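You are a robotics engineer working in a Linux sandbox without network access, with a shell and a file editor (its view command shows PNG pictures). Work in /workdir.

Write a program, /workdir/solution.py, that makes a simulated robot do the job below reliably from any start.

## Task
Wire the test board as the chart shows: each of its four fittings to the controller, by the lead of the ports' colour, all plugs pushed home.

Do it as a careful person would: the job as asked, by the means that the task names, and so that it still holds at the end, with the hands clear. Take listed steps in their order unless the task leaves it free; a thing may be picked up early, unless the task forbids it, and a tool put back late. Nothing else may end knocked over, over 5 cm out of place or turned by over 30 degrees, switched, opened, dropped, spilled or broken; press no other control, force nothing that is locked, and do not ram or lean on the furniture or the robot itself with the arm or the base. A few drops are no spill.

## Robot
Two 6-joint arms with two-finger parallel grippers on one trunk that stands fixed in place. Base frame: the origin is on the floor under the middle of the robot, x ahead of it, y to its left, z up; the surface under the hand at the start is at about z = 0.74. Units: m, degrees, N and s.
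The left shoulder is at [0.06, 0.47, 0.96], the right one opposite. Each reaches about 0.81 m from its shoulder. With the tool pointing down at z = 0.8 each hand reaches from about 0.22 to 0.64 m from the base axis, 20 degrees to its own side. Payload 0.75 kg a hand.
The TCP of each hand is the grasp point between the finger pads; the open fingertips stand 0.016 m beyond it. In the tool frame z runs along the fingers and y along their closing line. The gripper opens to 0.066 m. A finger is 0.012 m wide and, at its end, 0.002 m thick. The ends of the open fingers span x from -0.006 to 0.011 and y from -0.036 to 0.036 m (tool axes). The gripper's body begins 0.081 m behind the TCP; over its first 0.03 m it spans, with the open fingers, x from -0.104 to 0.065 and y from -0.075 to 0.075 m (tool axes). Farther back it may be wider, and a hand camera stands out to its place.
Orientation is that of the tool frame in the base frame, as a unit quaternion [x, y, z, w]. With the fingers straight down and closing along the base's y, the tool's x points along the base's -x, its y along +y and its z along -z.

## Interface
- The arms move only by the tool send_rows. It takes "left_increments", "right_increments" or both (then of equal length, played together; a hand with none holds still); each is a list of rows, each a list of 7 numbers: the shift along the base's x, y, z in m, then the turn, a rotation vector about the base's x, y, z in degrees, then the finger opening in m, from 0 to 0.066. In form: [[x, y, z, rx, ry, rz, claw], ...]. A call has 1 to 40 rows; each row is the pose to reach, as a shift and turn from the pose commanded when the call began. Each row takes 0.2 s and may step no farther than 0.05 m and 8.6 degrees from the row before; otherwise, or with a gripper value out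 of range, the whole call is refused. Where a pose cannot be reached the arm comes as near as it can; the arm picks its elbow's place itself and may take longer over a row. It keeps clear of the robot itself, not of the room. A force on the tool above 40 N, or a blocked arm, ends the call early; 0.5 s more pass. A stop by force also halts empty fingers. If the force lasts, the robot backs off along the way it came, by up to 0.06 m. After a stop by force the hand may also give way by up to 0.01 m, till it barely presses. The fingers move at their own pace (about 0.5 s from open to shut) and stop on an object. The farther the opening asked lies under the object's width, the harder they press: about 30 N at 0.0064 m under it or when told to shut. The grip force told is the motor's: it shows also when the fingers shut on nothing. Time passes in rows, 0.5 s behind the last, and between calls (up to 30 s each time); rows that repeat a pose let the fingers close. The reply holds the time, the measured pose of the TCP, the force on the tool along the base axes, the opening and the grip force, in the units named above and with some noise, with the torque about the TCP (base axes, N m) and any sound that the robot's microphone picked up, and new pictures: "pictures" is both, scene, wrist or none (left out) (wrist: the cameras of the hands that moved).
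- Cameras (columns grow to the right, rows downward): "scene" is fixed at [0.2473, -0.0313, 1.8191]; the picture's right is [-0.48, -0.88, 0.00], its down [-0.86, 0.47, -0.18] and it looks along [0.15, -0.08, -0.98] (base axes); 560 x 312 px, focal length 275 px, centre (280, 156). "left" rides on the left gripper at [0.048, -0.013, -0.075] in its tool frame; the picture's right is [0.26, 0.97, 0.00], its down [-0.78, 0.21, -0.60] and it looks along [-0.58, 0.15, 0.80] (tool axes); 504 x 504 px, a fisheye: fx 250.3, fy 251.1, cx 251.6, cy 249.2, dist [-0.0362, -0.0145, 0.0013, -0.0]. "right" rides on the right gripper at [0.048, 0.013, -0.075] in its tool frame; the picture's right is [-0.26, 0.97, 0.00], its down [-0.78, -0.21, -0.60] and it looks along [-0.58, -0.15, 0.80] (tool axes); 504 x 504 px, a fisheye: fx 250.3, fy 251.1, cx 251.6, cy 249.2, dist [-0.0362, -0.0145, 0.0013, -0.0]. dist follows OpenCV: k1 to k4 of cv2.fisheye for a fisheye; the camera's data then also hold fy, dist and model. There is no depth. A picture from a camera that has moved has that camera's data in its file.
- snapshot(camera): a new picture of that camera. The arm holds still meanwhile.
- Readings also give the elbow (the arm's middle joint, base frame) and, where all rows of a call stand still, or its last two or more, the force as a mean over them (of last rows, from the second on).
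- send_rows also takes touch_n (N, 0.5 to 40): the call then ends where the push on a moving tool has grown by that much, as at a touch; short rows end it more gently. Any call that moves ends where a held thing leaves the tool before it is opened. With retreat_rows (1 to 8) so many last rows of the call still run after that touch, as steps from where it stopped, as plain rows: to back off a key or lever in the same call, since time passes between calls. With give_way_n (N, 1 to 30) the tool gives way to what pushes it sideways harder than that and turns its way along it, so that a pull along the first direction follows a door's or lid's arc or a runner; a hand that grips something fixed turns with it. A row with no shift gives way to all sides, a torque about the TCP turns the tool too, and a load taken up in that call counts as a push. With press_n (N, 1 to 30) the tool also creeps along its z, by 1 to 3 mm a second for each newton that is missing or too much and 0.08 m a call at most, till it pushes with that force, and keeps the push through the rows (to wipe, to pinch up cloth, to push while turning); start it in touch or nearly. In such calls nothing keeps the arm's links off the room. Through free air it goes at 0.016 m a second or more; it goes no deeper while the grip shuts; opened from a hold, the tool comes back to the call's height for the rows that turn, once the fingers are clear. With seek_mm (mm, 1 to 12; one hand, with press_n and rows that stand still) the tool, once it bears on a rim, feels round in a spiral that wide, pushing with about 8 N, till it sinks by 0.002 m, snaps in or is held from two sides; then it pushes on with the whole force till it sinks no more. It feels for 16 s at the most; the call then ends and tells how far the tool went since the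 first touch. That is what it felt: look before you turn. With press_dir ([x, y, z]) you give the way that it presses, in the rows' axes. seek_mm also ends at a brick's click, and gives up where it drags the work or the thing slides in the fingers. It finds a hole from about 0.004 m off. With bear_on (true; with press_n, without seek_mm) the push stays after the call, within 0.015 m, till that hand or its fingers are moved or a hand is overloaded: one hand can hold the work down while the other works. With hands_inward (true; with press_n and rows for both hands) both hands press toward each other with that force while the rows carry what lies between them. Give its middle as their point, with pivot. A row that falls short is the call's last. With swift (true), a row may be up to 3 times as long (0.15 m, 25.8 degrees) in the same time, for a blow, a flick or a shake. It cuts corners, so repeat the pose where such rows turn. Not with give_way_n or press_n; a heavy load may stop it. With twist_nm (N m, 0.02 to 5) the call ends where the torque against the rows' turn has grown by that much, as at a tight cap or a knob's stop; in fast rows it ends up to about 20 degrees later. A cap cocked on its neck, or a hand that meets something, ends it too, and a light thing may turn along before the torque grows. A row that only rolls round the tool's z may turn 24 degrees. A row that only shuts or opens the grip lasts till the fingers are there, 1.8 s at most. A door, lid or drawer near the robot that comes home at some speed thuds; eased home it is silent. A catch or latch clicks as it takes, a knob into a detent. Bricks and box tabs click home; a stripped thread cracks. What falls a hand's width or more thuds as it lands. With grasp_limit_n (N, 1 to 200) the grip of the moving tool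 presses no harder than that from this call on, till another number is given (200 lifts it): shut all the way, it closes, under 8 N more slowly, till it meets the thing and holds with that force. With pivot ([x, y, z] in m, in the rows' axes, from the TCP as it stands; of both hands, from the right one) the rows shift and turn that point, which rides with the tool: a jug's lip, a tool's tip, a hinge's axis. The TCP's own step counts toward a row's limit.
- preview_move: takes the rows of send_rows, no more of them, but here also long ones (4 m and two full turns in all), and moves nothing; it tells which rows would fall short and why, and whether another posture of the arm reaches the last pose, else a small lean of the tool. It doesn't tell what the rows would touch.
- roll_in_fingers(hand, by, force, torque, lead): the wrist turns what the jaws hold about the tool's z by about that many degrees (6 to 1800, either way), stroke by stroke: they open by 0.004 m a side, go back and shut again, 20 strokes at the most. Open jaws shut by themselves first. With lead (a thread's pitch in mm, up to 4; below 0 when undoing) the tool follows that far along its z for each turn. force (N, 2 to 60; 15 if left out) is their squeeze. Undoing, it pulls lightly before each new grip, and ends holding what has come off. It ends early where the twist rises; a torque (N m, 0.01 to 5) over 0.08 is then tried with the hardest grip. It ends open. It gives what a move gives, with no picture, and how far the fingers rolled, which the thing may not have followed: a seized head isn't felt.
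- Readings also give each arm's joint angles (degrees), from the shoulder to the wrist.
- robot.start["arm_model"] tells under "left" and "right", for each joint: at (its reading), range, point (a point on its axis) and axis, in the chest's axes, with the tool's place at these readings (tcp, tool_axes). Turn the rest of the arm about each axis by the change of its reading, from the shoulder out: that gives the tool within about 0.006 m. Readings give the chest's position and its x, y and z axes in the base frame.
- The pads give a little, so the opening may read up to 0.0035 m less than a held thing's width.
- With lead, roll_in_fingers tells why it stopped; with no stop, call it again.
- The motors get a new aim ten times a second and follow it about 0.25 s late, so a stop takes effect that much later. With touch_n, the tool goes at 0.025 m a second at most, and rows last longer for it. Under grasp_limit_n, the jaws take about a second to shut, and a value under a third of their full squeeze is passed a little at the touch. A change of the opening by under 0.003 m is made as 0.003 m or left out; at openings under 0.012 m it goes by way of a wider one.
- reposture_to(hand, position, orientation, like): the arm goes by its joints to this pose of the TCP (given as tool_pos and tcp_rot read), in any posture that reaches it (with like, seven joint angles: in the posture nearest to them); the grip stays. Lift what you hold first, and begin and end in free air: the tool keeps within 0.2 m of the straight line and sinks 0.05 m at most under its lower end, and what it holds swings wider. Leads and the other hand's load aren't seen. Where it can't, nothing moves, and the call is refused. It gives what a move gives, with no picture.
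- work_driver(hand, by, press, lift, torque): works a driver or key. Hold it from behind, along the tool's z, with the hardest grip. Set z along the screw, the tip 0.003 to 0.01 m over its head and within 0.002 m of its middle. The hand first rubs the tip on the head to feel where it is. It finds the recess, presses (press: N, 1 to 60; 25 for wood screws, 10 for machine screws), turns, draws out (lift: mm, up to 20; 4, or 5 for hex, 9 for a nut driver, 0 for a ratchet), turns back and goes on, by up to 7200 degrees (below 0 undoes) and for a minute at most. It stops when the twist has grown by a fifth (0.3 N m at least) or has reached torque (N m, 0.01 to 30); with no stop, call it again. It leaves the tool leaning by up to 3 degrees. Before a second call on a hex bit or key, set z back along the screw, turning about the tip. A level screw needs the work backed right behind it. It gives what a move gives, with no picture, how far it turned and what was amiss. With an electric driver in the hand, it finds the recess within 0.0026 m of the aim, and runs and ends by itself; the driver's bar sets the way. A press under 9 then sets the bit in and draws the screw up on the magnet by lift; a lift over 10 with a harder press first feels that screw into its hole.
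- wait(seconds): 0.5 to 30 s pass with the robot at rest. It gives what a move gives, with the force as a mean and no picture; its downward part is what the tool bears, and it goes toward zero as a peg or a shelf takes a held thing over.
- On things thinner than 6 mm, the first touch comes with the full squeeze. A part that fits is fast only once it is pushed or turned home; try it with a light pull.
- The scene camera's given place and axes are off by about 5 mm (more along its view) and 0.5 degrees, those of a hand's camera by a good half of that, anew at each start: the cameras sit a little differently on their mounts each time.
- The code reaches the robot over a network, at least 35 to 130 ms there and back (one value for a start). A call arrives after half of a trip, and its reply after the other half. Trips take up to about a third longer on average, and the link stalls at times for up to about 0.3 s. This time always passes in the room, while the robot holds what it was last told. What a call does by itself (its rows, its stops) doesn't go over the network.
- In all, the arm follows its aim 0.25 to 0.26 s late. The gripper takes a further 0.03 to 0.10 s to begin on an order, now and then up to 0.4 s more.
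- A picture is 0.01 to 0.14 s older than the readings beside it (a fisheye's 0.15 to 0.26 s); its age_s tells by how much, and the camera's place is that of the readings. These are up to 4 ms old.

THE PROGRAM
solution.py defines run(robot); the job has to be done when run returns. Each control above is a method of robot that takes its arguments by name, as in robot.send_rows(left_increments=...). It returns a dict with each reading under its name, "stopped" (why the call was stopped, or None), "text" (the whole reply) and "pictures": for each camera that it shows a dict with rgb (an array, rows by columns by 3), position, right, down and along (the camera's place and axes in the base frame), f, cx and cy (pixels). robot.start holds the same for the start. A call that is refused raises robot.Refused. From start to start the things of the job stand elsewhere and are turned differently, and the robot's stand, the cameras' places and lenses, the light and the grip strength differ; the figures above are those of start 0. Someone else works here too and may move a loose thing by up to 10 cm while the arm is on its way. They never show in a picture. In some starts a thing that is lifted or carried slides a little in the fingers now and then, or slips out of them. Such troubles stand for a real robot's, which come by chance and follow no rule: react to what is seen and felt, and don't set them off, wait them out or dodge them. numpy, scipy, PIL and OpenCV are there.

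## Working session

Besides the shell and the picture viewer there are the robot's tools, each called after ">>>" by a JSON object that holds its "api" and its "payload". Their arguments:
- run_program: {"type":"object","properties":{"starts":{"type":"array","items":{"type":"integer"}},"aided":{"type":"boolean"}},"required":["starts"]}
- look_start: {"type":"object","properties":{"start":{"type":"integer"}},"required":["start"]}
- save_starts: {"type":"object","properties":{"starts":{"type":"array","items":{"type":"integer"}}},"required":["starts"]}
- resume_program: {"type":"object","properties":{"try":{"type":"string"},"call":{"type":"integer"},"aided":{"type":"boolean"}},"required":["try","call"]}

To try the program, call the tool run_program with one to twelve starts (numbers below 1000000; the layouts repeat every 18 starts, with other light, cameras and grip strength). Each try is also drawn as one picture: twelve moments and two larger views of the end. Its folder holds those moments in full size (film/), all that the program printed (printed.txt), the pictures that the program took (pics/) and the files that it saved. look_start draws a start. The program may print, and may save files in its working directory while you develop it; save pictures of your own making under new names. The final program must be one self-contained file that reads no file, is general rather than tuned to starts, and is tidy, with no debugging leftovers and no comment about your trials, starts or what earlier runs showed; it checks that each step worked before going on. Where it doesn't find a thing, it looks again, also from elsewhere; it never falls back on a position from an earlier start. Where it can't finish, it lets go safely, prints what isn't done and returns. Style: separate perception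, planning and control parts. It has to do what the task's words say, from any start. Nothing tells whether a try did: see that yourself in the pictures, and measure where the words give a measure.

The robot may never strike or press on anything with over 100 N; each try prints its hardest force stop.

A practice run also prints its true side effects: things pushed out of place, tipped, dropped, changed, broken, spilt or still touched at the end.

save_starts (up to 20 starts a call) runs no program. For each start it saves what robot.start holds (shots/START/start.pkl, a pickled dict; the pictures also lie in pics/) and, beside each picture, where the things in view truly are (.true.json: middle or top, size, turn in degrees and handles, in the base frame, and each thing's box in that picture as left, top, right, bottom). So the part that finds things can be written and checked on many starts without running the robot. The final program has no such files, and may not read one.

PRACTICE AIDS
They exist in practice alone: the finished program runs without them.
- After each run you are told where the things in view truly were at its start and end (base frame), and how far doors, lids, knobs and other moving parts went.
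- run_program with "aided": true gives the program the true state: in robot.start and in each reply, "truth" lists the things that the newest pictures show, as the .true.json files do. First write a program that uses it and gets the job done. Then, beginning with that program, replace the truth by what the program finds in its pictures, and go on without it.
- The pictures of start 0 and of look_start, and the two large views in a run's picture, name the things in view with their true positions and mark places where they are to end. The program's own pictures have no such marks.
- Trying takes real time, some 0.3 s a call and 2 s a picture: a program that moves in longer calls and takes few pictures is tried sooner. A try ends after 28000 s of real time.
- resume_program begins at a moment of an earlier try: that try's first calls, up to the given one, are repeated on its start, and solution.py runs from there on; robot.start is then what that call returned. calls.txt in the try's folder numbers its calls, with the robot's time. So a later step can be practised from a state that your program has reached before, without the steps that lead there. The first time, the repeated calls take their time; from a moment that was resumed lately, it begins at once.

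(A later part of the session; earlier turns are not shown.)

View /workdir/runs/045_start332/film.png

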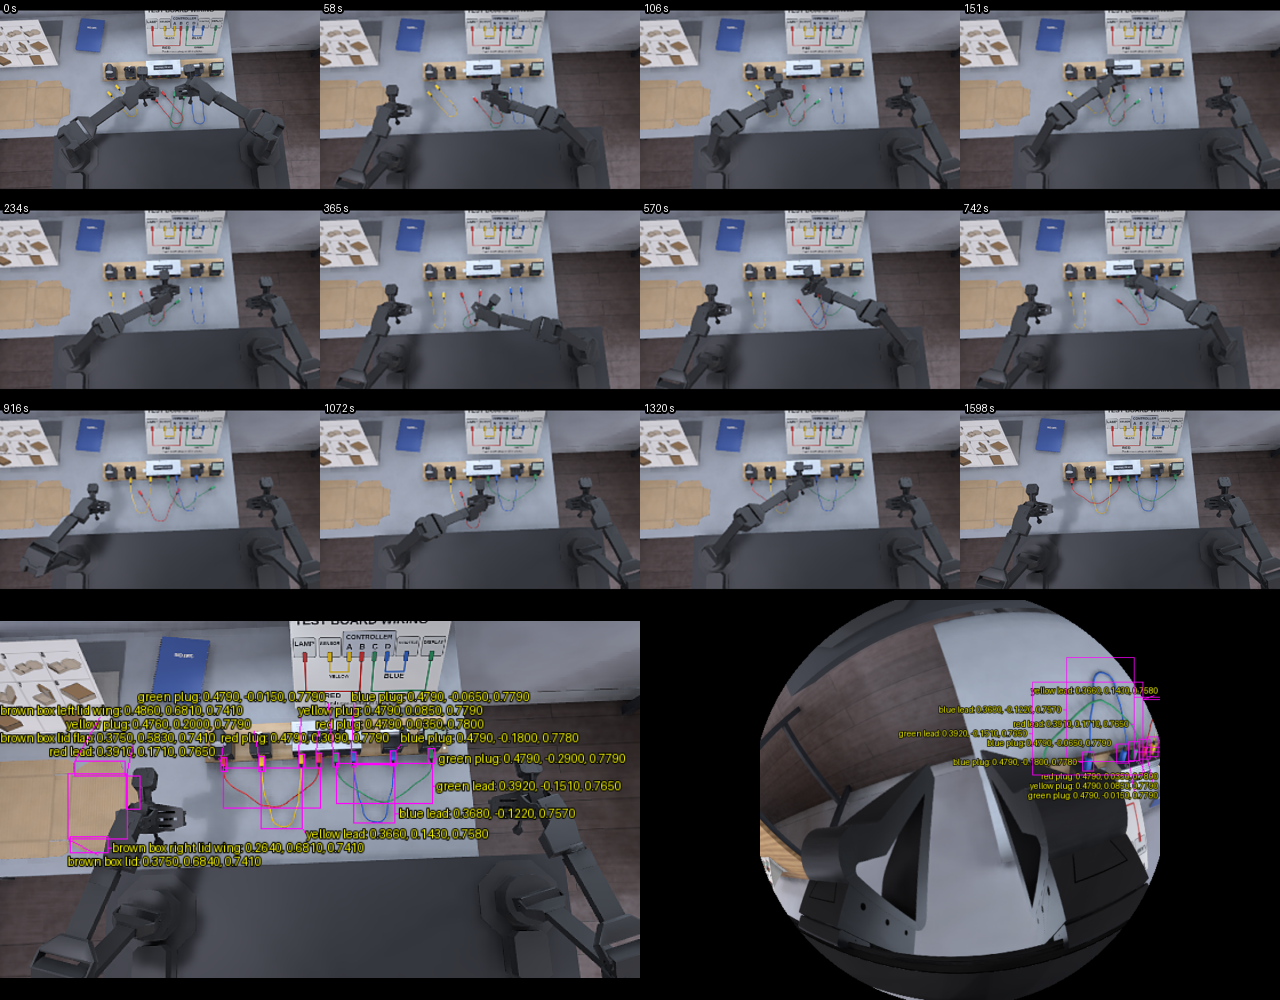

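```bash
cd /workdir && cat src/a_head.py src/e_arm.py src/z_dev.py build.sh
```

```text
"""Wires the test board: each lead joins the two ports of its colour.

The hand cameras find the ports and the plugs; the ports' rings also serve to measure the errors of the arms.
One plug at a time is then taken, measured in the fingers, lined up with its port and pushed until it snaps in.
Plugs are moved aside first where cords would cover them or wind round each other. At the end all are inspected.

The parts, in order: geometry, perception, planning, control, and the job that ties them together.
Lengths are in metres and angles in degrees.
"""
import contextlib
import functools
import itertools

import cv2
import numpy as np
from scipy import ndimage, sparse
from scipy.sparse import csgraph
from scipy.spatial.transform import Rotation

COLOURS = ("yellow", "red", "green", "blue")
SIDES = ("left", "right")

# Sizes of the parts. A plug's frame lies in the middle of its coloured body, x toward the pin.
TABLE_Z = 0.74
PORT_Z = TABLE_Z + 0.039
RING_RADIUS = 0.01035
BODY_HALF = np.array([0.015, 0.007, 0.0072])
BODY_ROUND = 0.0034
SLEEVE = np.array([[-0.016, 0.005], [-0.019, 0.0045], [-0.022, 0.004], [-0.025, 0.0032], [-0.029, 0.0022]])  # x, radius
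PIN_TIP = 0.0245
PIN_LENGTH = 0.009
CORD_LENGTH, CORD_RADIUS = 0.39, 0.0022
FITTINGS_TOP = TABLE_Z + 0.125
LYING_Z = TABLE_Z + 0.007

UP = np.array([0.0, 0.0, 1.0])
TOOL_DOWN = np.diag([-1.0, 1.0, -1.0])


# ---------------------------------------------------------------- geometry

def unit(v):
    v = np.asarray(v, float)
    return v / np.maximum(np.linalg.norm(v, axis=-1, keepdims=True), 1e-12)


def turn(vector):
    """Rotation matrix of a rotation vector in degrees."""
    v = np.radians(np.asarray(vector, float))
    angle = np.sqrt(v @ v)
    if angle < 1e-12:
        return np.eye(3)
    x, y, z = v / angle
    cross = np.array([[0, -z, y], [z, 0, -x], [-y, x, 0]])
    return np.eye(3) + np.sin(angle) * cross + (1 - np.cos(angle)) * cross @ cross


def turn_of(matrix):
    """Rotation vector, in degrees, of a rotation matrix."""
    return Rotation.from_matrix(matrix).as_rotvec(degrees=True)


def frame(heading, pitch=0.0, roll=0.0):
    """Axes turned by heading, rolled about their x, and with that x then raised by pitch."""
    return turn([0, 0, heading]) @ turn([roll, 0, 0]) @ turn([0, -pitch, 0])


def heading_of(direction):
    return np.degrees(np.arctan2(direction[1], direction[0]))


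def wrap(angle):
    return (angle + 180) % 360 - 180


def turn_between(one, other):
    """By how much two poses point different ways, seen from above."""
    return abs(wrap(heading_of(one.R[:, 0]) - heading_of(other.R[:, 0])))


def orthonormal(matrix):
    u, _, vt = np.linalg.svd(np.asarray(matrix, float))
    return u @ vt


def length_of(line):
    return np.linalg.norm(np.diff(line, axis=-2), axis=-1).sum(-1)


def crossings(one, other):
    """Where two lines of points cross, seen from above: the places along each, counted in points, and the signs."""

    def cross(u, v):
        return u[..., 0] * v[..., 1] - u[..., 1] * v[..., 0]

    steps, other_steps, apart = np.diff(one, axis=0)[:, None], np.diff(other, axis=0), other[:-1] - one[:-1, None]
    area = cross(steps, other_steps) + 1e-15
    t, u = cross(apart, other_steps) / area, cross(apart, steps) / area
    i, j = np.nonzero((t >= 0) & (t < 1) & (u >= 0) & (u < 1))
    return i + t[i, j], j + u[i, j], np.sign(area[i, j]).astype(int)


class Pose:
    """A place p and axes R (as columns)."""

    def __init__(self, p, R):
        self.p, self.R = np.array(p, float), np.array(R, float)

    def __matmul__(self, other):
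        return Pose(self.p + self.R @ other.p, self.R @ other.R)

    def inverse(self):
        return Pose(-self.p @ self.R, self.R.T)

    def place(self, points):
        return self.p + np.asarray(points, float) @ self.R.T

    def shifted(self, shift):
        return Pose(self.p + shift, self.R)

# ---------------------------------------------------------------- control

class Setback(Exception):
    """A step did not work; the job goes on from a fresh look."""


class Arm:
    """Moves one hand to true poses, making up for the friction and the give of its joints."""

    FRICTION = np.array([0.3, 0.72, 0.5, 0.17, 0.15, 0.2])  # degrees by which a moving joint trails its command
    STIFFNESS = np.array([75, 210, 225, 50, 80, 30])  # N m per radian

    def __init__(self, robot, side):
        self.robot, self.side = robot, side
        self.sign = 1 if side == "left" else -1
        self.model = ArmModel(robot.start, side)
        self.lag = np.zeros(6)  # by how much the commanded joints lead the read ones
        self.popped = False  # whether a plug was heard coming out
        self._read(robot.start)
        self.opening = min(self.width, 0.066)

    def _read(self, reply):
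        joints = np.array(reply[f"{self.side}_joint angles"])[self.model.chain.used]
        tool, slope = self.model.chain.forward(joints)
        shift = np.radians(slope[:3])
        rounding = np.linalg.solve(shift @ shift.T + 1e-5 * np.eye(3), reply[f"{self.side}_tool_pos"] - tool.p)
        self.joints = joints + shift.T @ rounding
        self.width = reply[f"{self.side}_width"]
        self.heard = str(reply.get("heard") or "")
        self.stopped = reply["stopped"]
        self.popped = self.popped or "pop" in self.heard

    @property
    def tool(self):
        return self.model.tool(self.joints)

    def _call(self, control, **arguments):
        try:
            self._read(control(**arguments))
        except self.robot.Refused as refusal:
            raise Setback(f"the {self.side} hand was refused a move: {refusal}") from None

    def _command(self, last, path=(), holds=1):
        """Commands the poses of the path and then the joints given, in rows that are short enough."""
        command = self.model.chain.forward(self.joints + self.lag)[0]
        rows = [np.zeros(6)]
        for pose in [*path, self.model.chain.forward(last)[0]]:
            row = np.r_[pose.p - command.p, turn_of(pose.R @ command.R.T)]
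            step = row - rows[-1]
            parts = int(max(np.linalg.norm(step[:3]) / 0.04, np.linalg.norm(step[3:]) / 7.5)) + 1
            rows += list(np.linspace(rows[-1], row, parts + 1)[1:])
        rows = [[*map(float, row), float(self.opening)] for row in rows[1:] + rows[-1:] * holds]
        self._call(self.robot.send_rows, **{f"{self.side}_increments": rows})
        self.lag = np.zeros(6) if self.stopped else last - self.joints

    def _target(self, goal):
        joints, reached = self.model.joints_for(goal)
        if not reached:
            raise Setback(f"the {self.side} hand does not reach {goal.p.round(3)}")
        return joints

    def move(self, goal, step=0.03, touching=False):
        """Goes straight to a pose; touching tells that the hand may meet something on the way."""
        chain, target, before = self.model.chain, self._target(goal), self.joints
        way = np.clip((target - before) / 0.06, -1, 1)
        lag = self.FRICTION * way + 0.5 * (1 - np.abs(way)) * np.clip(self.lag, -self.FRICTION, self.FRICTION)
        first, last = before + lag, target + lag
        coarse = [chain.forward(joints)[0] for joints in np.linspace(first, last, 9)]
        fastest = 8 * max(np.linalg.norm(turn_of(b.R @ a.R.T)) for a, b in zip(coarse, coarse[1:]))
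        count = int(np.clip(np.ceil(max(np.linalg.norm(coarse[-1].p - coarse[0].p) / step, fastest / 6)), 2, 36))
        path = [Pose(place, chain.forward(joints)[0].R) for place, joints
                in zip(np.linspace(coarse[0].p, coarse[-1].p, count + 1), np.linspace(first, last, count + 1))]
        self._command(last, path[1:-1])
        if self.stopped:
            raise Setback(f"the {self.side} hand was stopped: {self.stopped}")
        if np.abs(self.lag).max() > 20:
            self.reposture(goal)
        elif not touching:
            moved = self.joints - before
            self.lag = np.where(np.abs(moved) > 0.2, 0.3 * self.lag + 0.7 * self.FRICTION * np.sign(moved), self.lag)
            self.lag = np.clip(self.lag, -1.2 * self.FRICTION, 1.2 * self.FRICTION)

    def settle(self, goal, tolerance, **options):
        """Goes to a pose in free air and corrects until the readings agree."""
        for _ in range(3):
            self.move(goal, **options)
            miss = np.linalg.norm(self.tool.p - goal.p)
            note("settle", miss, _)
            if miss > 0.011:
                raise Setback(f"something is in the way of the {self.side} hand")
            if miss < tolerance:
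                break

    def lift(self, height):
        """Goes straight up, as far as the arm can follow."""
        rows = [[0, 0, float(z), 0, 0, 0, float(self.opening)] for z in np.linspace(0, height, 8)]
        self._call(self.robot.send_rows, **{f"{self.side}_increments": rows})
        self.lag = np.zeros(6)

    def reposture(self, goal):
        """Goes to a pose in free air by the joints, which brings a flipped wrist back to the usual posture."""
        target = self._target(goal)
        read = self.model.chain.forward(target)[0]
        like = np.zeros(7)
        like[self.model.chain.used] = target
        self._call(self.robot.reposture_to, hand=self.side, position=read.p.tolist(),
                   orientation=Rotation.from_matrix(read.R).as_quat().tolist(), like=like.tolist())
        self.lag = np.clip(target - self.joints, -self.FRICTION, self.FRICTION)

    def lean(self, goal, point, axis, force):
        """Aims at a pose, with the joints leading by what it takes to push along the axis at that point."""
        target = self._target(goal)
        slope = self.model.chain.forward(target + self.model.error[:6])[1]
        way = np.clip(np.linalg.solve(slope, np.r_[axis, 0, 0, 0]) / 0.3, -1, 1)
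        torque = slope.T @ np.r_[axis, np.cross(point - goal.p, axis)] * force
        last = target + self.FRICTION * way + np.degrees(torque / self.STIFFNESS)
        self._command(last, [self.model.chain.forward((self.joints + self.lag + last) / 2)[0]])

    def relax(self):
        """Takes the command back to where the hand stands, so that it no longer pushes."""
        path = [self.model.chain.forward(self.joints + share * self.lag)[0] for share in (0.6, 0.3)]
        self._command(self.joints, path)

    def fingers(self, opening):
        self.opening = opening
        self._command(self.joints + self.lag, holds=3)

    def look(self):
        picture = self.robot.snapshot(camera=self.side)["pictures"][self.side]
        return View(picture, self.model.camera(self.joints, self.model.error))



import pickle as _pk
np.set_printoptions(precision=3, suppress=True, linewidth=200)
_LOG = []; _ST = {}
def note(tag, *a, arm=None, colour=None, plug=None, view=None, hole=None, prior=None, job=None):
    extra = ''
    rec = dict(tag=tag, a=a, n=_ST['n'])
    if plug is not None:
        rec.update(side=arm.side, colour=colour, plug=(plug.p, plug.R), tool=(arm.tool.p, arm.tool.R), truth=_ST.get('truth'), joints=arm.joints)
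        T = [t for t in _ST.get('truth') or [] if t['name'] == colour + ' plug']
        if T:
            t = min(T, key=lambda t: np.linalg.norm(plug.p - t['centre']))
            extra = 'true %s yaw %s tilt %s est-true %s' % (t['centre'], t['yaw'] + 90, t['tilt'], ((plug.p - t['centre']) * 1000).round(1))
    if view is not None: rec.update(cam=(view.pose.p, view.pose.R), pic=_ST['pic'])
    if prior is not None: rec.update(prior=(prior.p, prior.R))
    if job is not None: rec.update(loose={c: [(p.p, p.R) for p in v] for c, v in job.loose.items()}, ports=[(p.colour, p.centre, p.plugged, p.failures) for p in job.board.ports], heading=job.board.heading, errors={s: m.error for s, m in job.models.items()}, relays=dict(job.relays))
    if hole is not None: rec.update(hole=hole)
    _LOG.append(rec)
    _ST['out'].write(' '.join(['%d' % _ST['n'], tag] + [str(round(x, 4) if isinstance(x, float) else x) for x in a] + [extra]) + '\n'); _ST['out'].flush()
class _Spy:
    def __init__(s, robot): s.r = robot; s.start = robot.start; s.Refused = robot.Refused
    def __getattr__(s, name):
        def call(**kw):
            r = getattr(s.r, name)(**kw); _ST['n'] += 1
            if r.get('truth'): _ST['truth'] = r['truth']
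            for p in r.get('pictures', {}).values(): _ST['pic'] = p
            _ST['calls'].append((name, kw, {k: v for k, v in r.items() if k not in ('pictures', 'text') and (k != 'truth' or name == 'snapshot')}))
            if 'pop' in str(r.get('heard')) or 'thud' in str(r.get('heard')): note('HEARD', r.get('heard'))
            return r
        return call
_run = run
def run(robot):
    _ST.update(n=0, out=open('notes.txt', 'w'), calls=[])
    _pk.dump(dict(robot.start), open('start.pkl', 'wb'))
    try:
        _run(_Spy(robot))
        T = [t for t in robot.snapshot(camera='scene').get('truth') or [] if t['name'].endswith('plug')]
        if T:
            m = np.median([t['centre'] for t in T], axis=0)
            note('END', len(T), ' '.join('%s%d,%d' % (t['name'][0], round((t['centre'][0] - m[0]) * 1000), round((t['centre'][2] - 0.779) * 1000)) for t in T if abs(t['centre'][0] - m[0]) > 0.0006 or abs(t['centre'][2] - 0.779) > 0.0016))
    finally: _pk.dump((_LOG, _ST['calls']), open('log.pkl', 'wb'))
cd /workdir; cat src/a_head.py src/a_kin.py src/[b-f]_*.py src/z_dev.py > solution.py; python3 -c "import ast;ast.parse(open('/workdir/solution.py').read())"
```

```bash
cd /workdir && sed -n 1,300p src/f_job.py
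```

```text
# ---------------------------------------------------------------- the job

# Where a hand looks from: x, y (toward its own side), z, heading (toward its own side), pitch.
SURVEY = [(0.36, 0.36, 0.92, 0, 15), (0.38, 0.24, 0.87, 20, 18), (0.36, 0.15, 0.93, -20, 14),
          (0.38, 0.06, 0.87, 15, 25), (0.35, -0.03, 0.90, -10, 25)]
CLOSER_SURVEY = [(0.40, y, 0.86, 0, 18) for y in (0.33, 0.24, 0.15, 0.06)] + [(0.39, -0.02, 0.86, -5, 30)]
SEARCH = ([(0.38, y, 0.87, 0, 15) for y in (0.36, 0.2, 0.04)] + [(0.29, y, 0.88, 0, 0) for y in (0.04, 0.2, 0.36)]
          + [(0.33, 0.48, 0.9, 20, 10), (0.40, 0.28, 0.86, -25, 18), (0.39, 0.12, 0.86, 25, 20)])
PARKED = (0.28, 0.42, 0.97, 0, 10)
CARRY_Z = TABLE_Z + 0.085
OPENING, CORD_OPENING = 0.028, 0.018
PLUG_WIDTHS, CORD_WIDTHS = (0.0115, 0.015), (0.0005, 0.008)  # what the shut fingers read
EDGEWISE_WIDTHS = (0.0115, 0.0195)  # the same for a plug that lies rolled onto an edge
AIMS = [(0, 0), (0, 0.002), (0, -0.002)]  # where to try a hole, beside and above its seen middle
FOLLOW_THROUGH = 0.8  # share of the force that made a plug snap in, with which it is then pushed to the bottom
LOOSENED = 0.0015  # a plug that has come out by this much is pushed in again
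MOST_RELAYS, MOST_DRAWS = 4, 3  # for each lead
MOST_SURVEYS, MOST_SEARCHES, MOST_STEPS = 3, 3, 50


class Job:
    """Keeps the map of the table, and takes one checked step after another until every port has its plug."""

    def __init__(self, robot):
        self.arms = {side: Arm(robot, side) for side in SIDES}
        self.models = {side: arm.model for side, arm in self.arms.items()}
        self.board = Board(self.models)
        self.loose = {colour: [] for colour in COLOURS}  # the map of the plugs on the table
        self.hints = []  # (colour, place) where a plug that is not on the map was last known to be
        self.relays = {colour: [] for colour in COLOURS}  # the places from which plugs were moved aside
        self.draws = dict.fromkeys(COLOURS, 0)  # how often plugs were drawn out by their cords
        self.misses = []  # where the hand stood when taking a plug went wrong
        self.crossed = None  # the pairs of colours whose cords may be wound round each other
        self.surveys = self.vain_searches = 0
        self.parked = set()

    # ------------------------------------------------------------ getting about

    @staticmethod
    def station(arm, x, y, z, heading, pitch):
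        return Pose([x, arm.sign * y, z], frame(arm.sign * heading, pitch) @ TOOL_DOWN)

    @staticmethod
    def rise(arm):
        """Draws the empty fingers out of whatever they stand in, and goes up to where they meet nothing."""
        try:
            if arm.tool.p[2] < PORT_Z + 0.025:
                arm.move(arm.tool.shifted(-0.03 * arm.tool.R[:, 2]), step=0.01, touching=True)
            if arm.tool.p[2] < VIEW_Z - 0.015:
                arm.move(within_reach(arm.model, Pose([*arm.tool.p[:2], VIEW_Z], arm.tool.R)), step=0.02)
        except Setback:
            arm.lift(VIEW_Z - arm.tool.p[2])

    def park(self, arm):
        if arm.side not in self.parked:
            self.rise(arm)
            arm.move(self.station(arm, *PARKED))
            self.parked.add(arm.side)

    def use(self, side):
        """The arm of that side, raised, with the other one out of its way."""
        for arm in self.arms.values():
            if arm.side != side:
                self.park(arm)
        self.parked.discard(side)
        self.rise(self.arms[side])
        return self.arms[side]

    def look(self, arm):
        view = arm.look()
        self.board.record(arm.side, arm.joints, view)
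        return view

    def look_at(self, side, place):
        """Looks down at a place from close by, and maps the plugs that are seen."""
        arm = self.use(side)
        arm.opening = OPENING
        arm.move(within_reach(arm.model, viewpoint(arm.model, self.board, place)[1]))
        view = self.look(arm)
        self.note_plugs(view)
        return view

    # ------------------------------------------------------------ finding things

    def leads(self):
        return [Lead.of(self.board, self.loose, colour) for colour in COLOURS]

    def missing(self, colour):
        """How many loose plugs of a colour are not on the map."""
        return sum(port.colour == colour and not port.plugged for port in self.board.ports) - len(self.loose[colour])

    def forget(self, colour):
        """Takes a lead's plugs off the map, as they may have shifted."""
        self.hints += [(colour, plug.p) for plug in self.loose[colour]]
        self.loose[colour] = []

    def note_plugs(self, view):
        """Takes the loose plugs that a picture shows into the map, each in place of the nearest known one."""
        for colour, known in self.loose.items():
            if not (known or self.missing(colour)):
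                continue
            found = find_plugs(view, colour, functools.partial(self.board.open_table, view.pose.p, colour))
            for plug in sorted(found, key=lambda plug: -np.linalg.norm(plug.p - view.pose.p)):
                older = sorted((other for other in known if other not in found),
                               key=lambda other: np.linalg.norm(other.p - plug.p))
                if older and (not self.missing(colour) or np.linalg.norm(older[0].p - plug.p) < 0.014):
                    known.remove(older[0])
                if self.missing(colour):
                    known.append(plug)

    def survey(self):
        """Finds the eight ports, learns the arms' errors from them, and maps the plugs."""
        self.surveys += 1
        views = []
        for stations in (SURVEY, CLOSER_SURVEY):
            for side in SIDES:
                arm = self.use(side)
                for station in stations:
                    arm.move(self.station(arm, *station))
                    views.append((arm.model, arm.joints, self.look(arm)))
            self.board.gather_ports()
            if self.board.complete:
                break
        if not self.board.ports:
            raise Setback("no port is to be seen")
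        self.board.refine()
        for model, joints, view in views:
            view.pose = model.camera(joints, model.error)
            self.note_plugs(view)

    def follow_hints(self):
        """Looks for the plugs that are not on the map where they were last known to be."""
        while self.hints:
            colour, place = self.hints.pop()
            if self.missing(colour):
                side = min(SIDES, key=lambda s: viewpoint(self.models[s], self.board, place)[0]
                           + 5 * (s in self.parked))
                self.look_at(side, place)
                note("HINT", side, colour, self.missing(colour))

    def search(self):
        """Looks all over the table until a loose plug is known for every free port. Tells whether that came about."""
        for side, station in itertools.product(sorted(SIDES, key=lambda s: s in self.parked), SEARCH):
            if any(self.missing(colour) for colour in COLOURS):
                arm = self.use(side)
                arm.move(self.station(arm, *station))
                self.note_plugs(self.look(arm))
                note("SEARCH", side, station, [self.missing(c) for c in COLOURS])
        return not any(self.missing(colour) for colour in COLOURS)

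    def tangle(self, colours, leads):
        """Looks down on two leads. Returns their tangle, or None if their cords cannot be seen and followed."""
        points = np.vstack([lead.course for lead in leads])
        sides = [side for side, model in self.models.items() if model.joints_for(overview(model, points))[1]]
        if not sides:
            return None
        arm = self.use(min(sides, key=lambda s: 0.08 * (s in self.parked) - self.arms[s].sign * points[:, 1].mean()))
        arm.move(overview(arm.model, points))
        view = self.look(arm)
        cords = [trace_lead(view, colour, lead.ends) for colour, lead in zip(colours, leads)]
        if any(cord is None for cord in cords):
            note("NOTRACE", colours)
            return None
        knot = Tangle.of(leads, cords, first_on_top(view, colours, cords))
        note("KNOT", colours[0][0] + colours[1][0], len(crossings(*cords)[0]), *map(int, knot.counts), int(knot.cost))
        return knot

    def study_cords(self, leads):
        """The tangles, as they are now, of the leads that crossed when they were found."""
        first, tangles = self.crossed is None, []
        pairs = dict(zip(itertools.combinations(COLOURS, 2), itertools.combinations(leads, 2)))
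        if first:
            self.crossed = [colours for colours, (one, other) in pairs.items()
                            if crowding(one.course, other.course) > 0.05]
        for colours in list(self.crossed):
            pair = pairs[colours]
            if all(len(lead.ends) == 2 for lead in pair) and any(lead.loose for lead in pair):
                knot = self.tangle(colours, pair)
                if knot and first and not len(crossings(*knot.cords)[0]):
                    self.crossed.remove(colours)
                elif knot:
                    tangles.append(knot)
        return tangles

    def standout(self, port):
        """How far the plug in a port looks to stand out. If it is gone, the port is marked free and None returned."""
        for shift in (0.0, 0.025, -0.025):
            view = self.look_at(port.side, port.centre + frame(self.board.heading) @ [0, shift, 0])
            bare = any(colour == port.colour and np.linalg.norm(centre - port.centre) < 0.02
                       for colour, centre in find_rings(view, self.board.heading))
            standout = None if bare else plug_standout(view, port.colour, self.board.seat(port))
            note("check", port.colour, standout, port.standout, bare, view=view, prior=self.board.seat(port))
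            if standout is not None:
                return standout
            if bare:
                break
        port.plugged = False
        self.forget(port.colour)
        self.hints.append((port.colour, port.centre - 0.03 * self.board.axis))
        return None

    # ------------------------------------------------------------ one plug

    def hover(self, arm, colour, plug, grip):
        """Goes over a plug and looks. Returns the picture and the plug as it lies now; None if it is not there."""
        tool = within_reach(arm.model, grip.tool(plug).shifted(0.075 * UP - 0.015 * plug.R[:, 0]))
        arm.opening = OPENING
        arm.move(within_reach(arm.model, Pose([*tool.p[:2], VIEW_Z], tool.R)))
        arm.move(tool)
        view = self.look(arm)
        self.loose[colour].remove(plug)
        self.hints.append((colour, plug.p))
        self.note_plugs(view)
        near = sorted((other for other in self.loose[colour] if np.linalg.norm(other.p - plug.p) < 0.02),
                      key=lambda other: np.linalg.norm(other.p - plug.p))
        for other in near:
            if turn_between(other, plug) < 15:
                return view, other
        tracked, share = track_plug([view], colour, plug, [0.005, 0.005, 0.003, 1, 5, 8])
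        if near and share < 0.7:
            tracked, share = track_propped([view], colour, near[0])
        note("TRACKED", colour, share, turn_between(tracked, plug))
        return view, tracked if share > 0.7 and turn_between(tracked, plug) < 30 else None

    @staticmethod
    def shut(arm, colour, widths):
        arm.fingers(0)
        if not widths[0] < arm.width < widths[1]:
            raise Setback(f"the fingers shut to {arm.width:.4f} m, which is not the {colour} lead")

    def pick(self, arm, view, colour, plug, grip):
        """Takes a plug that a picture shows off the table, and returns its pose in the tool's frame.

        A pin that lies under another cord is first slid out backward, so that it does not hook that cord.
        """
        pin_covered = cord_over(view, colour, Pose(plug.place([BODY_HALF[0], 0, 0]), plug.R))
        arm.settle(grip.tool(plug).shifted(0.025 * UP), 0.0015, step=0.02)
        plug = self.measure_lying(arm, colour, plug, view)
        arm.move(grip.tool(plug).shifted(-0.003 * UP), step=0.006, touching=True)
        arm.relax()
        lying = arm.tool.inverse() @ self.measure_lying(arm, colour, plug)
        self.shut(arm, colour, EDGEWISE_WIDTHS if np.abs(lying.R[1, 1:]).min() > 0.35 else PLUG_WIDTHS)
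        note("held", (lying.p * 1000).round(1), turn_of(grip.held().R.T @ lying.R).round(1), arm.width)
        if pin_covered:
            forward = unit(plug.R[:, 0] * [1, 1, 0])
            arm.move(arm.tool.shifted(0.003 * UP - 0.02 * forward), step=0.008, touching=True)
            note("SLIDE", colour)
        back = max(0.01, 0.08 - self.board.gap(arm.tool.p))
        arm.move(Pose([*(arm.tool.p - back * self.board.axis)[:2], CARRY_Z], arm.tool.R), step=0.015)
        pivot = np.degrees(np.arcsin(lying.R[:, 0] @ grip.held().R[:, 2]))
        squared = Pose(lying.p * [1, 0, 1], grip.held().R @ frame(0, pivot))
        view = arm.look()
        held = self.measure_held(arm, view, colour, squared)
        if self.draws[colour] < MOST_DRAWS and cord_over(view, colour, arm.tool @ held):
            self.draws[colour] += 0.5
            raise Setback(f"another cord is caught on the {colour} plug")
        return held

    def draw_out(self, arm, view, colour, plug, leads):
        """If the fingers cannot get at a plug, draws it out by its cord and returns its pose in the tool's frame."""

        def hindrance(hold, own, opening):
            misses = sum(np.linalg.norm((place - hold.p)[:2]) < 0.012 for place in self.misses)
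            return (40 * clutter(view, colour, hold, own, opening / 2 + 0.003) + 20 * cramped(self.board, hold)
                    + 4 * sum(lead.jostle(hold) for lead in leads) + 4 * misses)

        direct = hindrance(plug, BODY_HALF[1], OPENING)
        if direct < (3 if self.draws[colour] < MOST_DRAWS else 14):
            return None
        holds = [(hindrance(hold, CORD_RADIUS, CORD_OPENING) + (np.linalg.norm(hold.p - plug.p) / 0.06) ** 2, hold)
                 for hold in trace_cord(view, colour, plug)[1:]]
        cost, hold, grip = plan_draw(arm.model, self.board, holds)
        note("DRAW", colour, round(direct, 1), round(cost, 1), hold and np.linalg.norm(hold.p - plug.p), grip and grip.pitch)
        if cost > direct:
            return None
        self.draws[colour] += 1
        arm.opening = CORD_OPENING
        arm.move(grip.tool(hold).shifted(0.06 * UP))
        arm.settle(grip.tool(hold).shifted(0.02 * UP), 0.0015, step=0.015)
        arm.move(grip.tool(hold).shifted(-0.004 * UP), step=0.006, touching=True)
        arm.relax()
        self.shut(arm, colour, CORD_WIDTHS)
        note("CORDW", arm.width)
        length = np.linalg.norm(hold.p - plug.p)
        arm.move(arm.tool.shifted(0.025 * UP - (length + 0.01) * hold.R[:, 0]), step=0.01, touching=True)
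        return grip.held() @ Pose([length, 0, 0], np.eye(3))

    @staticmethod
    def measure_lying(arm, colour, expected, earlier=None):
        """Where a plug lies below the fingers; an earlier picture from elsewhere helps if it is propped up."""
        view = arm.look()
        plug, share = track_plug([view], colour, expected, [0.003, 0.003, 0.003, 1, 1, 5])
        if earlier and (share < 0.7 or plug.p[2] > LYING_Z + 0.005):
            plug, share = max((plug, share), track_propped([earlier, view], colour, expected), key=lambda fit: fit[1])
            note("PROPPED", colour, share, plug.p)
        note("pick", share, arm=arm, colour=colour, plug=plug, view=view, prior=expected)
        if share < 0.5:
            raise Setback(f"the {colour} plug is no longer where it was")
```

```bash
cd /workdir && sed -n 300,540p src/f_job.py
```

```text
            raise Setback(f"the {colour} plug is no longer where it was")
        return plug

    @staticmethod
    def measure_held(arm, view, colour, held):
        """The pose of the plug in the tool's frame. A roll about its round pin does not count."""
        if arm.width < 0.01:
            raise Setback(f"the {colour} plug slipped out of the fingers")
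        rolled = Pose(np.zeros(3), frame(0, 0, 45 if arm.width > PLUG_WIDTHS[1] else 0))
        plug, share = track_held(view, colour, arm.tool @ held @ rolled)
        plug = plug @ rolled.inverse()
        note("inhand", share, (held.inverse() @ arm.tool.inverse() @ plug).p.round(4) * 1000,
             turn_of(held.R.T @ arm.tool.R.T @ plug.R).round(1), arm=arm, colour=colour, plug=plug, view=view, prior=arm.tool @ held)
        if share < 0.5:
            raise Setback(f"the {colour} plug does not sit in the fingers as it should")
        return arm.tool.inverse() @ plug

    def push_home(self, arm, hole, held, roll):
        """Feeds the pin into a hole and pushes ever harder while it sticks. Tells whether the plug snapped in."""
        axis = self.board.axis

        def offset():
            return (arm.tool @ held).place([PIN_TIP, 0, 0]) - hole.centre

        def lean(depth, force):
            goal = self.board.seat(hole, -depth, roll) @ held.inverse()
            arm.lean(goal.shifted(trim), hole.centre, axis, force)

        trim = np.zeros(3)
        arm.move(self.board.seat(hole, 0.012, roll) @ held.inverse(), step=0.008)
        for depth in (-0.009, -0.0065, -0.004, -0.002):
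            lean(depth, 0)
            trim -= 0.6 * np.clip(offset() - depth * axis, -0.003, 0.003)
            note("near", (offset() * 1000).round(1))
        note("before", (offset() * 1000).round(1), arm=arm, colour=hole.colour, plug=arm.tool @ held)
        force, depth = 0, offset() @ axis
        for _ in range(20):
            lean(depth + 0.002, force)
            before, depth = depth, offset() @ axis
            note("step", force, (offset() * 1000).round(1))
            if depth - before < 0.0012:
                force += 3
            if "snap" in arm.heard or arm.stopped or force > (24 if depth > -0.001 else 12) or depth > 0.016:
                break
        snapped = "snap" in arm.heard
        note("push", (offset() * 1000).round(1), arm.heard, force, arm.stopped, arm=arm, colour=hole.colour, plug=arm.tool @ held)
        if snapped and not arm.stopped:
            lean(depth + 0.002, FOLLOW_THROUGH * force)
            note("follow", (offset() * 1000).round(1), arm.heard, force, arm.stopped, arm=arm, colour=hole.colour, plug=arm.tool @ held)
        arm.relax()
        return snapped or "snap" in arm.heard

    def insert(self, arm, port, held):
        """Carries the held plug to its port and pushes it home. Returns its pose in the hand if it did not go in."""
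        board, colour = self.board, port.colour
        cost, roll = best_roll(arm.model, board, port, held)
        if cost < np.inf:
            arm.move((board.seat(port, 0.05, roll) @ held.inverse()).shifted(0.035 * UP), step=0.02)
            arm.settle(board.seat(port, 0.032, roll) @ held.inverse(), 0.002, step=0.008)
            for aim in AIMS:
                view = arm.look()
                held = self.measure_held(arm, view, colour, held)
                if best_roll(arm.model, board, port, held)[0] == np.inf:
                    break
                centre, share = fit_ring(view, colour, port.centre, board.heading, [0.0004, 0.003, 0.003])
                note("ring", share, ((centre - port.centre) * 1000).round(1), hole=port.centre)
                hole = Port(colour, (centre if share > 0.4 else port.centre) + frame(board.heading) @ [0, *aim])
                if self.push_home(arm, hole, held, roll):
                    port.plugged, port.side, port.joints = True, arm.side, arm.joints
                    return None
                arm.move(board.seat(port, 0.032, roll) @ held.inverse(), step=0.005, touching=True)
        port.failures += 1
        return held

    def lay_down(self, arm, colour, held, spots):
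        """Lays the held plug on the best free spot that the arm reaches, and lets go."""
        _, spot = best_spot(arm.model, self.board, held, spots)
        if spot is None:
            raise Setback(f"there is no place to lay the {colour} plug down")
        note("LAY", spot.p, heading_of(spot.R[:, 0]))
        tool = spot @ held.inverse()
        arm.move(Pose([*arm.tool.p[:2], CARRY_Z], arm.tool.R), step=0.015)
        arm.move(Pose([*tool.p[:2], CARRY_Z], tool.R), step=0.02)
        arm.move(tool.shifted(0.001 * UP), step=0.008, touching=True)
        arm.fingers(OPENING)
        self.hints.append((colour, spot.p))

    def let_go(self, arm, colour):
        """Opens the fingers; what they still hold is first lowered to the table, a little way back from the ports."""
        try:
            if arm.width > CORD_WIDTHS[0] and arm.tool.p[2] > PORT_Z - 0.01:
                tool = arm.tool.shifted(-max(0, 0.07 - self.board.gap(arm.tool.p)) * self.board.axis)
                arm.move(tool, step=0.008, touching=True)
                arm.move(Pose([*tool.p[:2], LYING_Z + TIP_HEIGHT + 0.004], tool.R), step=0.008, touching=True)
        finally:
            self.hints.append((colour, arm.tool.p))
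            arm.fingers(OPENING)

    def bring(self, arm, move):
        """Takes a plug and brings it to its port or, where that is not meant or does not work, to a free spot."""
        port, colour, leads = move.port, move.port.colour, self.leads()
        view, plug = self.hover(arm, colour, move.plug, move.grip)
        if plug is None:
            note("MOVED", colour)
            port.failures += 0.2
            return
        self.forget(colour)
        if move.spots:
            self.relays[colour].append(plug.p)
        held = self.draw_out(arm, view, colour, plug, leads)
        if held is None:
            held = self.pick(arm, view, colour, plug, move.grip)
            if not move.spots:
                held = self.insert(arm, port, held)
        if held:
            self.lay_down(arm, colour, held, move.spots or rate_spots(self.board, leads, move.plug, port))

    def carry_out(self, move):
        """Makes a move and checks a plug that it puts in. If it goes wrong, that is noted and the hand lets go."""
        arm, port = self.use(move.side), move.port
        try:
            self.bring(arm, move)
        except Setback:
            port.failures += 1
            self.misses.append(arm.tool.p)
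            if arm.opening == 0:
                self.let_go(arm, port.colour)
            raise
        if port.plugged:
            arm.fingers(OPENING)
            port.standout = min(self.standout(port) or 0.0, 0.0003)

    def press_again(self, port, standout):
        """Takes a plug that has worked loose in its port as it was held before, and pushes it home again."""
        arm, axis = self.use(port.side), self.board.axis
        seated = arm.model.tool(port.joints)
        tool = seated.shifted(-standout * axis)
        arm.move(within_reach(arm.model, Pose([*(tool.p - 0.03 * axis)[:2], VIEW_Z], tool.R)))
        arm.settle(tool.shifted(-0.03 * tool.R[:, 2]), 0.001, step=0.015)
        arm.settle(tool, 0.0015, step=0.005)
        try:
            arm.fingers(0)
            for force in range(3, 22, 3):
                if arm.width < PLUG_WIDTHS[0] or "snap" in arm.heard or arm.stopped:
                    break
                arm.lean(seated, port.centre, axis, force)
                note("again", force, ((arm.tool.p - seated.p) * 1000).round(1), arm.heard, arm.width)
            note("AGAIN", port.colour, standout, force, arm.heard)
            arm.relax()
        finally:
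            arm.fingers(OPENING)

    # ------------------------------------------------------------ all of them

    def inspect(self):
        """Looks at every plug that was put in and presses on any that has come loose. Tells whether all were home."""
        home = True
        for port in sorted(self.board.ports, key=lambda port: port.side in self.parked):
            if port.plugged:
                standout = self.standout(port)
                if standout is None:
                    home = False
                elif standout > port.standout + LOOSENED:
                    home = False
                    self.press_again(port, standout - port.standout)
                    port.standout = min(self.standout(port) or 0.0, port.standout + 0.001)
        return home

    def may_relay(self, colour, plug):
        """Whether moving a plug aside is still worth a try; it is not where its cord has sprung it back."""
        places = self.relays[colour]
        return len(places) < MOST_RELAYS and all(np.linalg.norm(place - plug.p) > 0.015 for place in places)

    def transfer(self):
        """Brings the map up to date, and makes the best next move; if there is none, maps the table anew."""
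        self.follow_hints()
        if not self.vain_searches:
            self.vain_searches += not self.search()
        self.board.refine()
        leads = self.leads()
        tangles = self.study_cords(leads)
        note("map", job=self)
        move = next_move(self.models, self.board, leads, tangles, self.may_relay)
        if move is None:
            self.vain_searches += 1
            for colour in COLOURS:
                self.forget(colour)
            self.search()
            return
        note("PLAN", move.port.colour, move.plug.p.round(3), round(heading_of(move.plug.R[:, 0])), "to", move.port.centre.round(3),
             move.side, move.grip.pitch, move.grip.roll, move.grip.swing, round(move.cost, 1), 0, bool(move.spots))
        self.carry_out(move)

    def step(self):
        """Does what is next. Tells whether every port that was found holds its plug."""
        ports = self.board.ports
        if not ports or not self.board.complete and self.surveys < MOST_SURVEYS:
            self.survey()
        elif all(port.plugged for port in ports) or any(arm.popped for arm in self.arms.values()):
            for arm in self.arms.values():
                arm.popped = False
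            return self.inspect() and all(port.plugged for port in ports)
        else:
            self.transfer()
        return False

    def wire(self):
        """Takes steps until the job is done or nothing more can be done; then clears the hands away."""
        done, trouble = False, None
        for _ in range(MOST_STEPS):
            try:
                done = self.step()
            except Setback as setback:
                note("SETBACK", str(setback)[:80])
                trouble = setback
            if done or self.vain_searches > MOST_SEARCHES or self.surveys > MOST_SURVEYS:
                break
        for arm in self.arms.values():
            with contextlib.suppress(Setback):
                self.park(arm)
        if not (done and self.board.complete):
            self.report(trouble)

    def report(self, trouble):
        """Prints what is not done."""
        counts = {colour: sum(port.plugged for port in self.board.ports if port.colour == colour) for colour in COLOURS}
        for colour, count in counts.items():
            if count < 2:
                print(f"Not done: the {colour} lead is plugged in at {count} of its 2 ends.")
        if min(counts.values()) == 2:
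            print("Not done: all plugs are in, but not all could be confirmed to be home.")
        if trouble:
            print(f"The last setback: {trouble}.")


def run(robot):
    Job(robot).wire()
```

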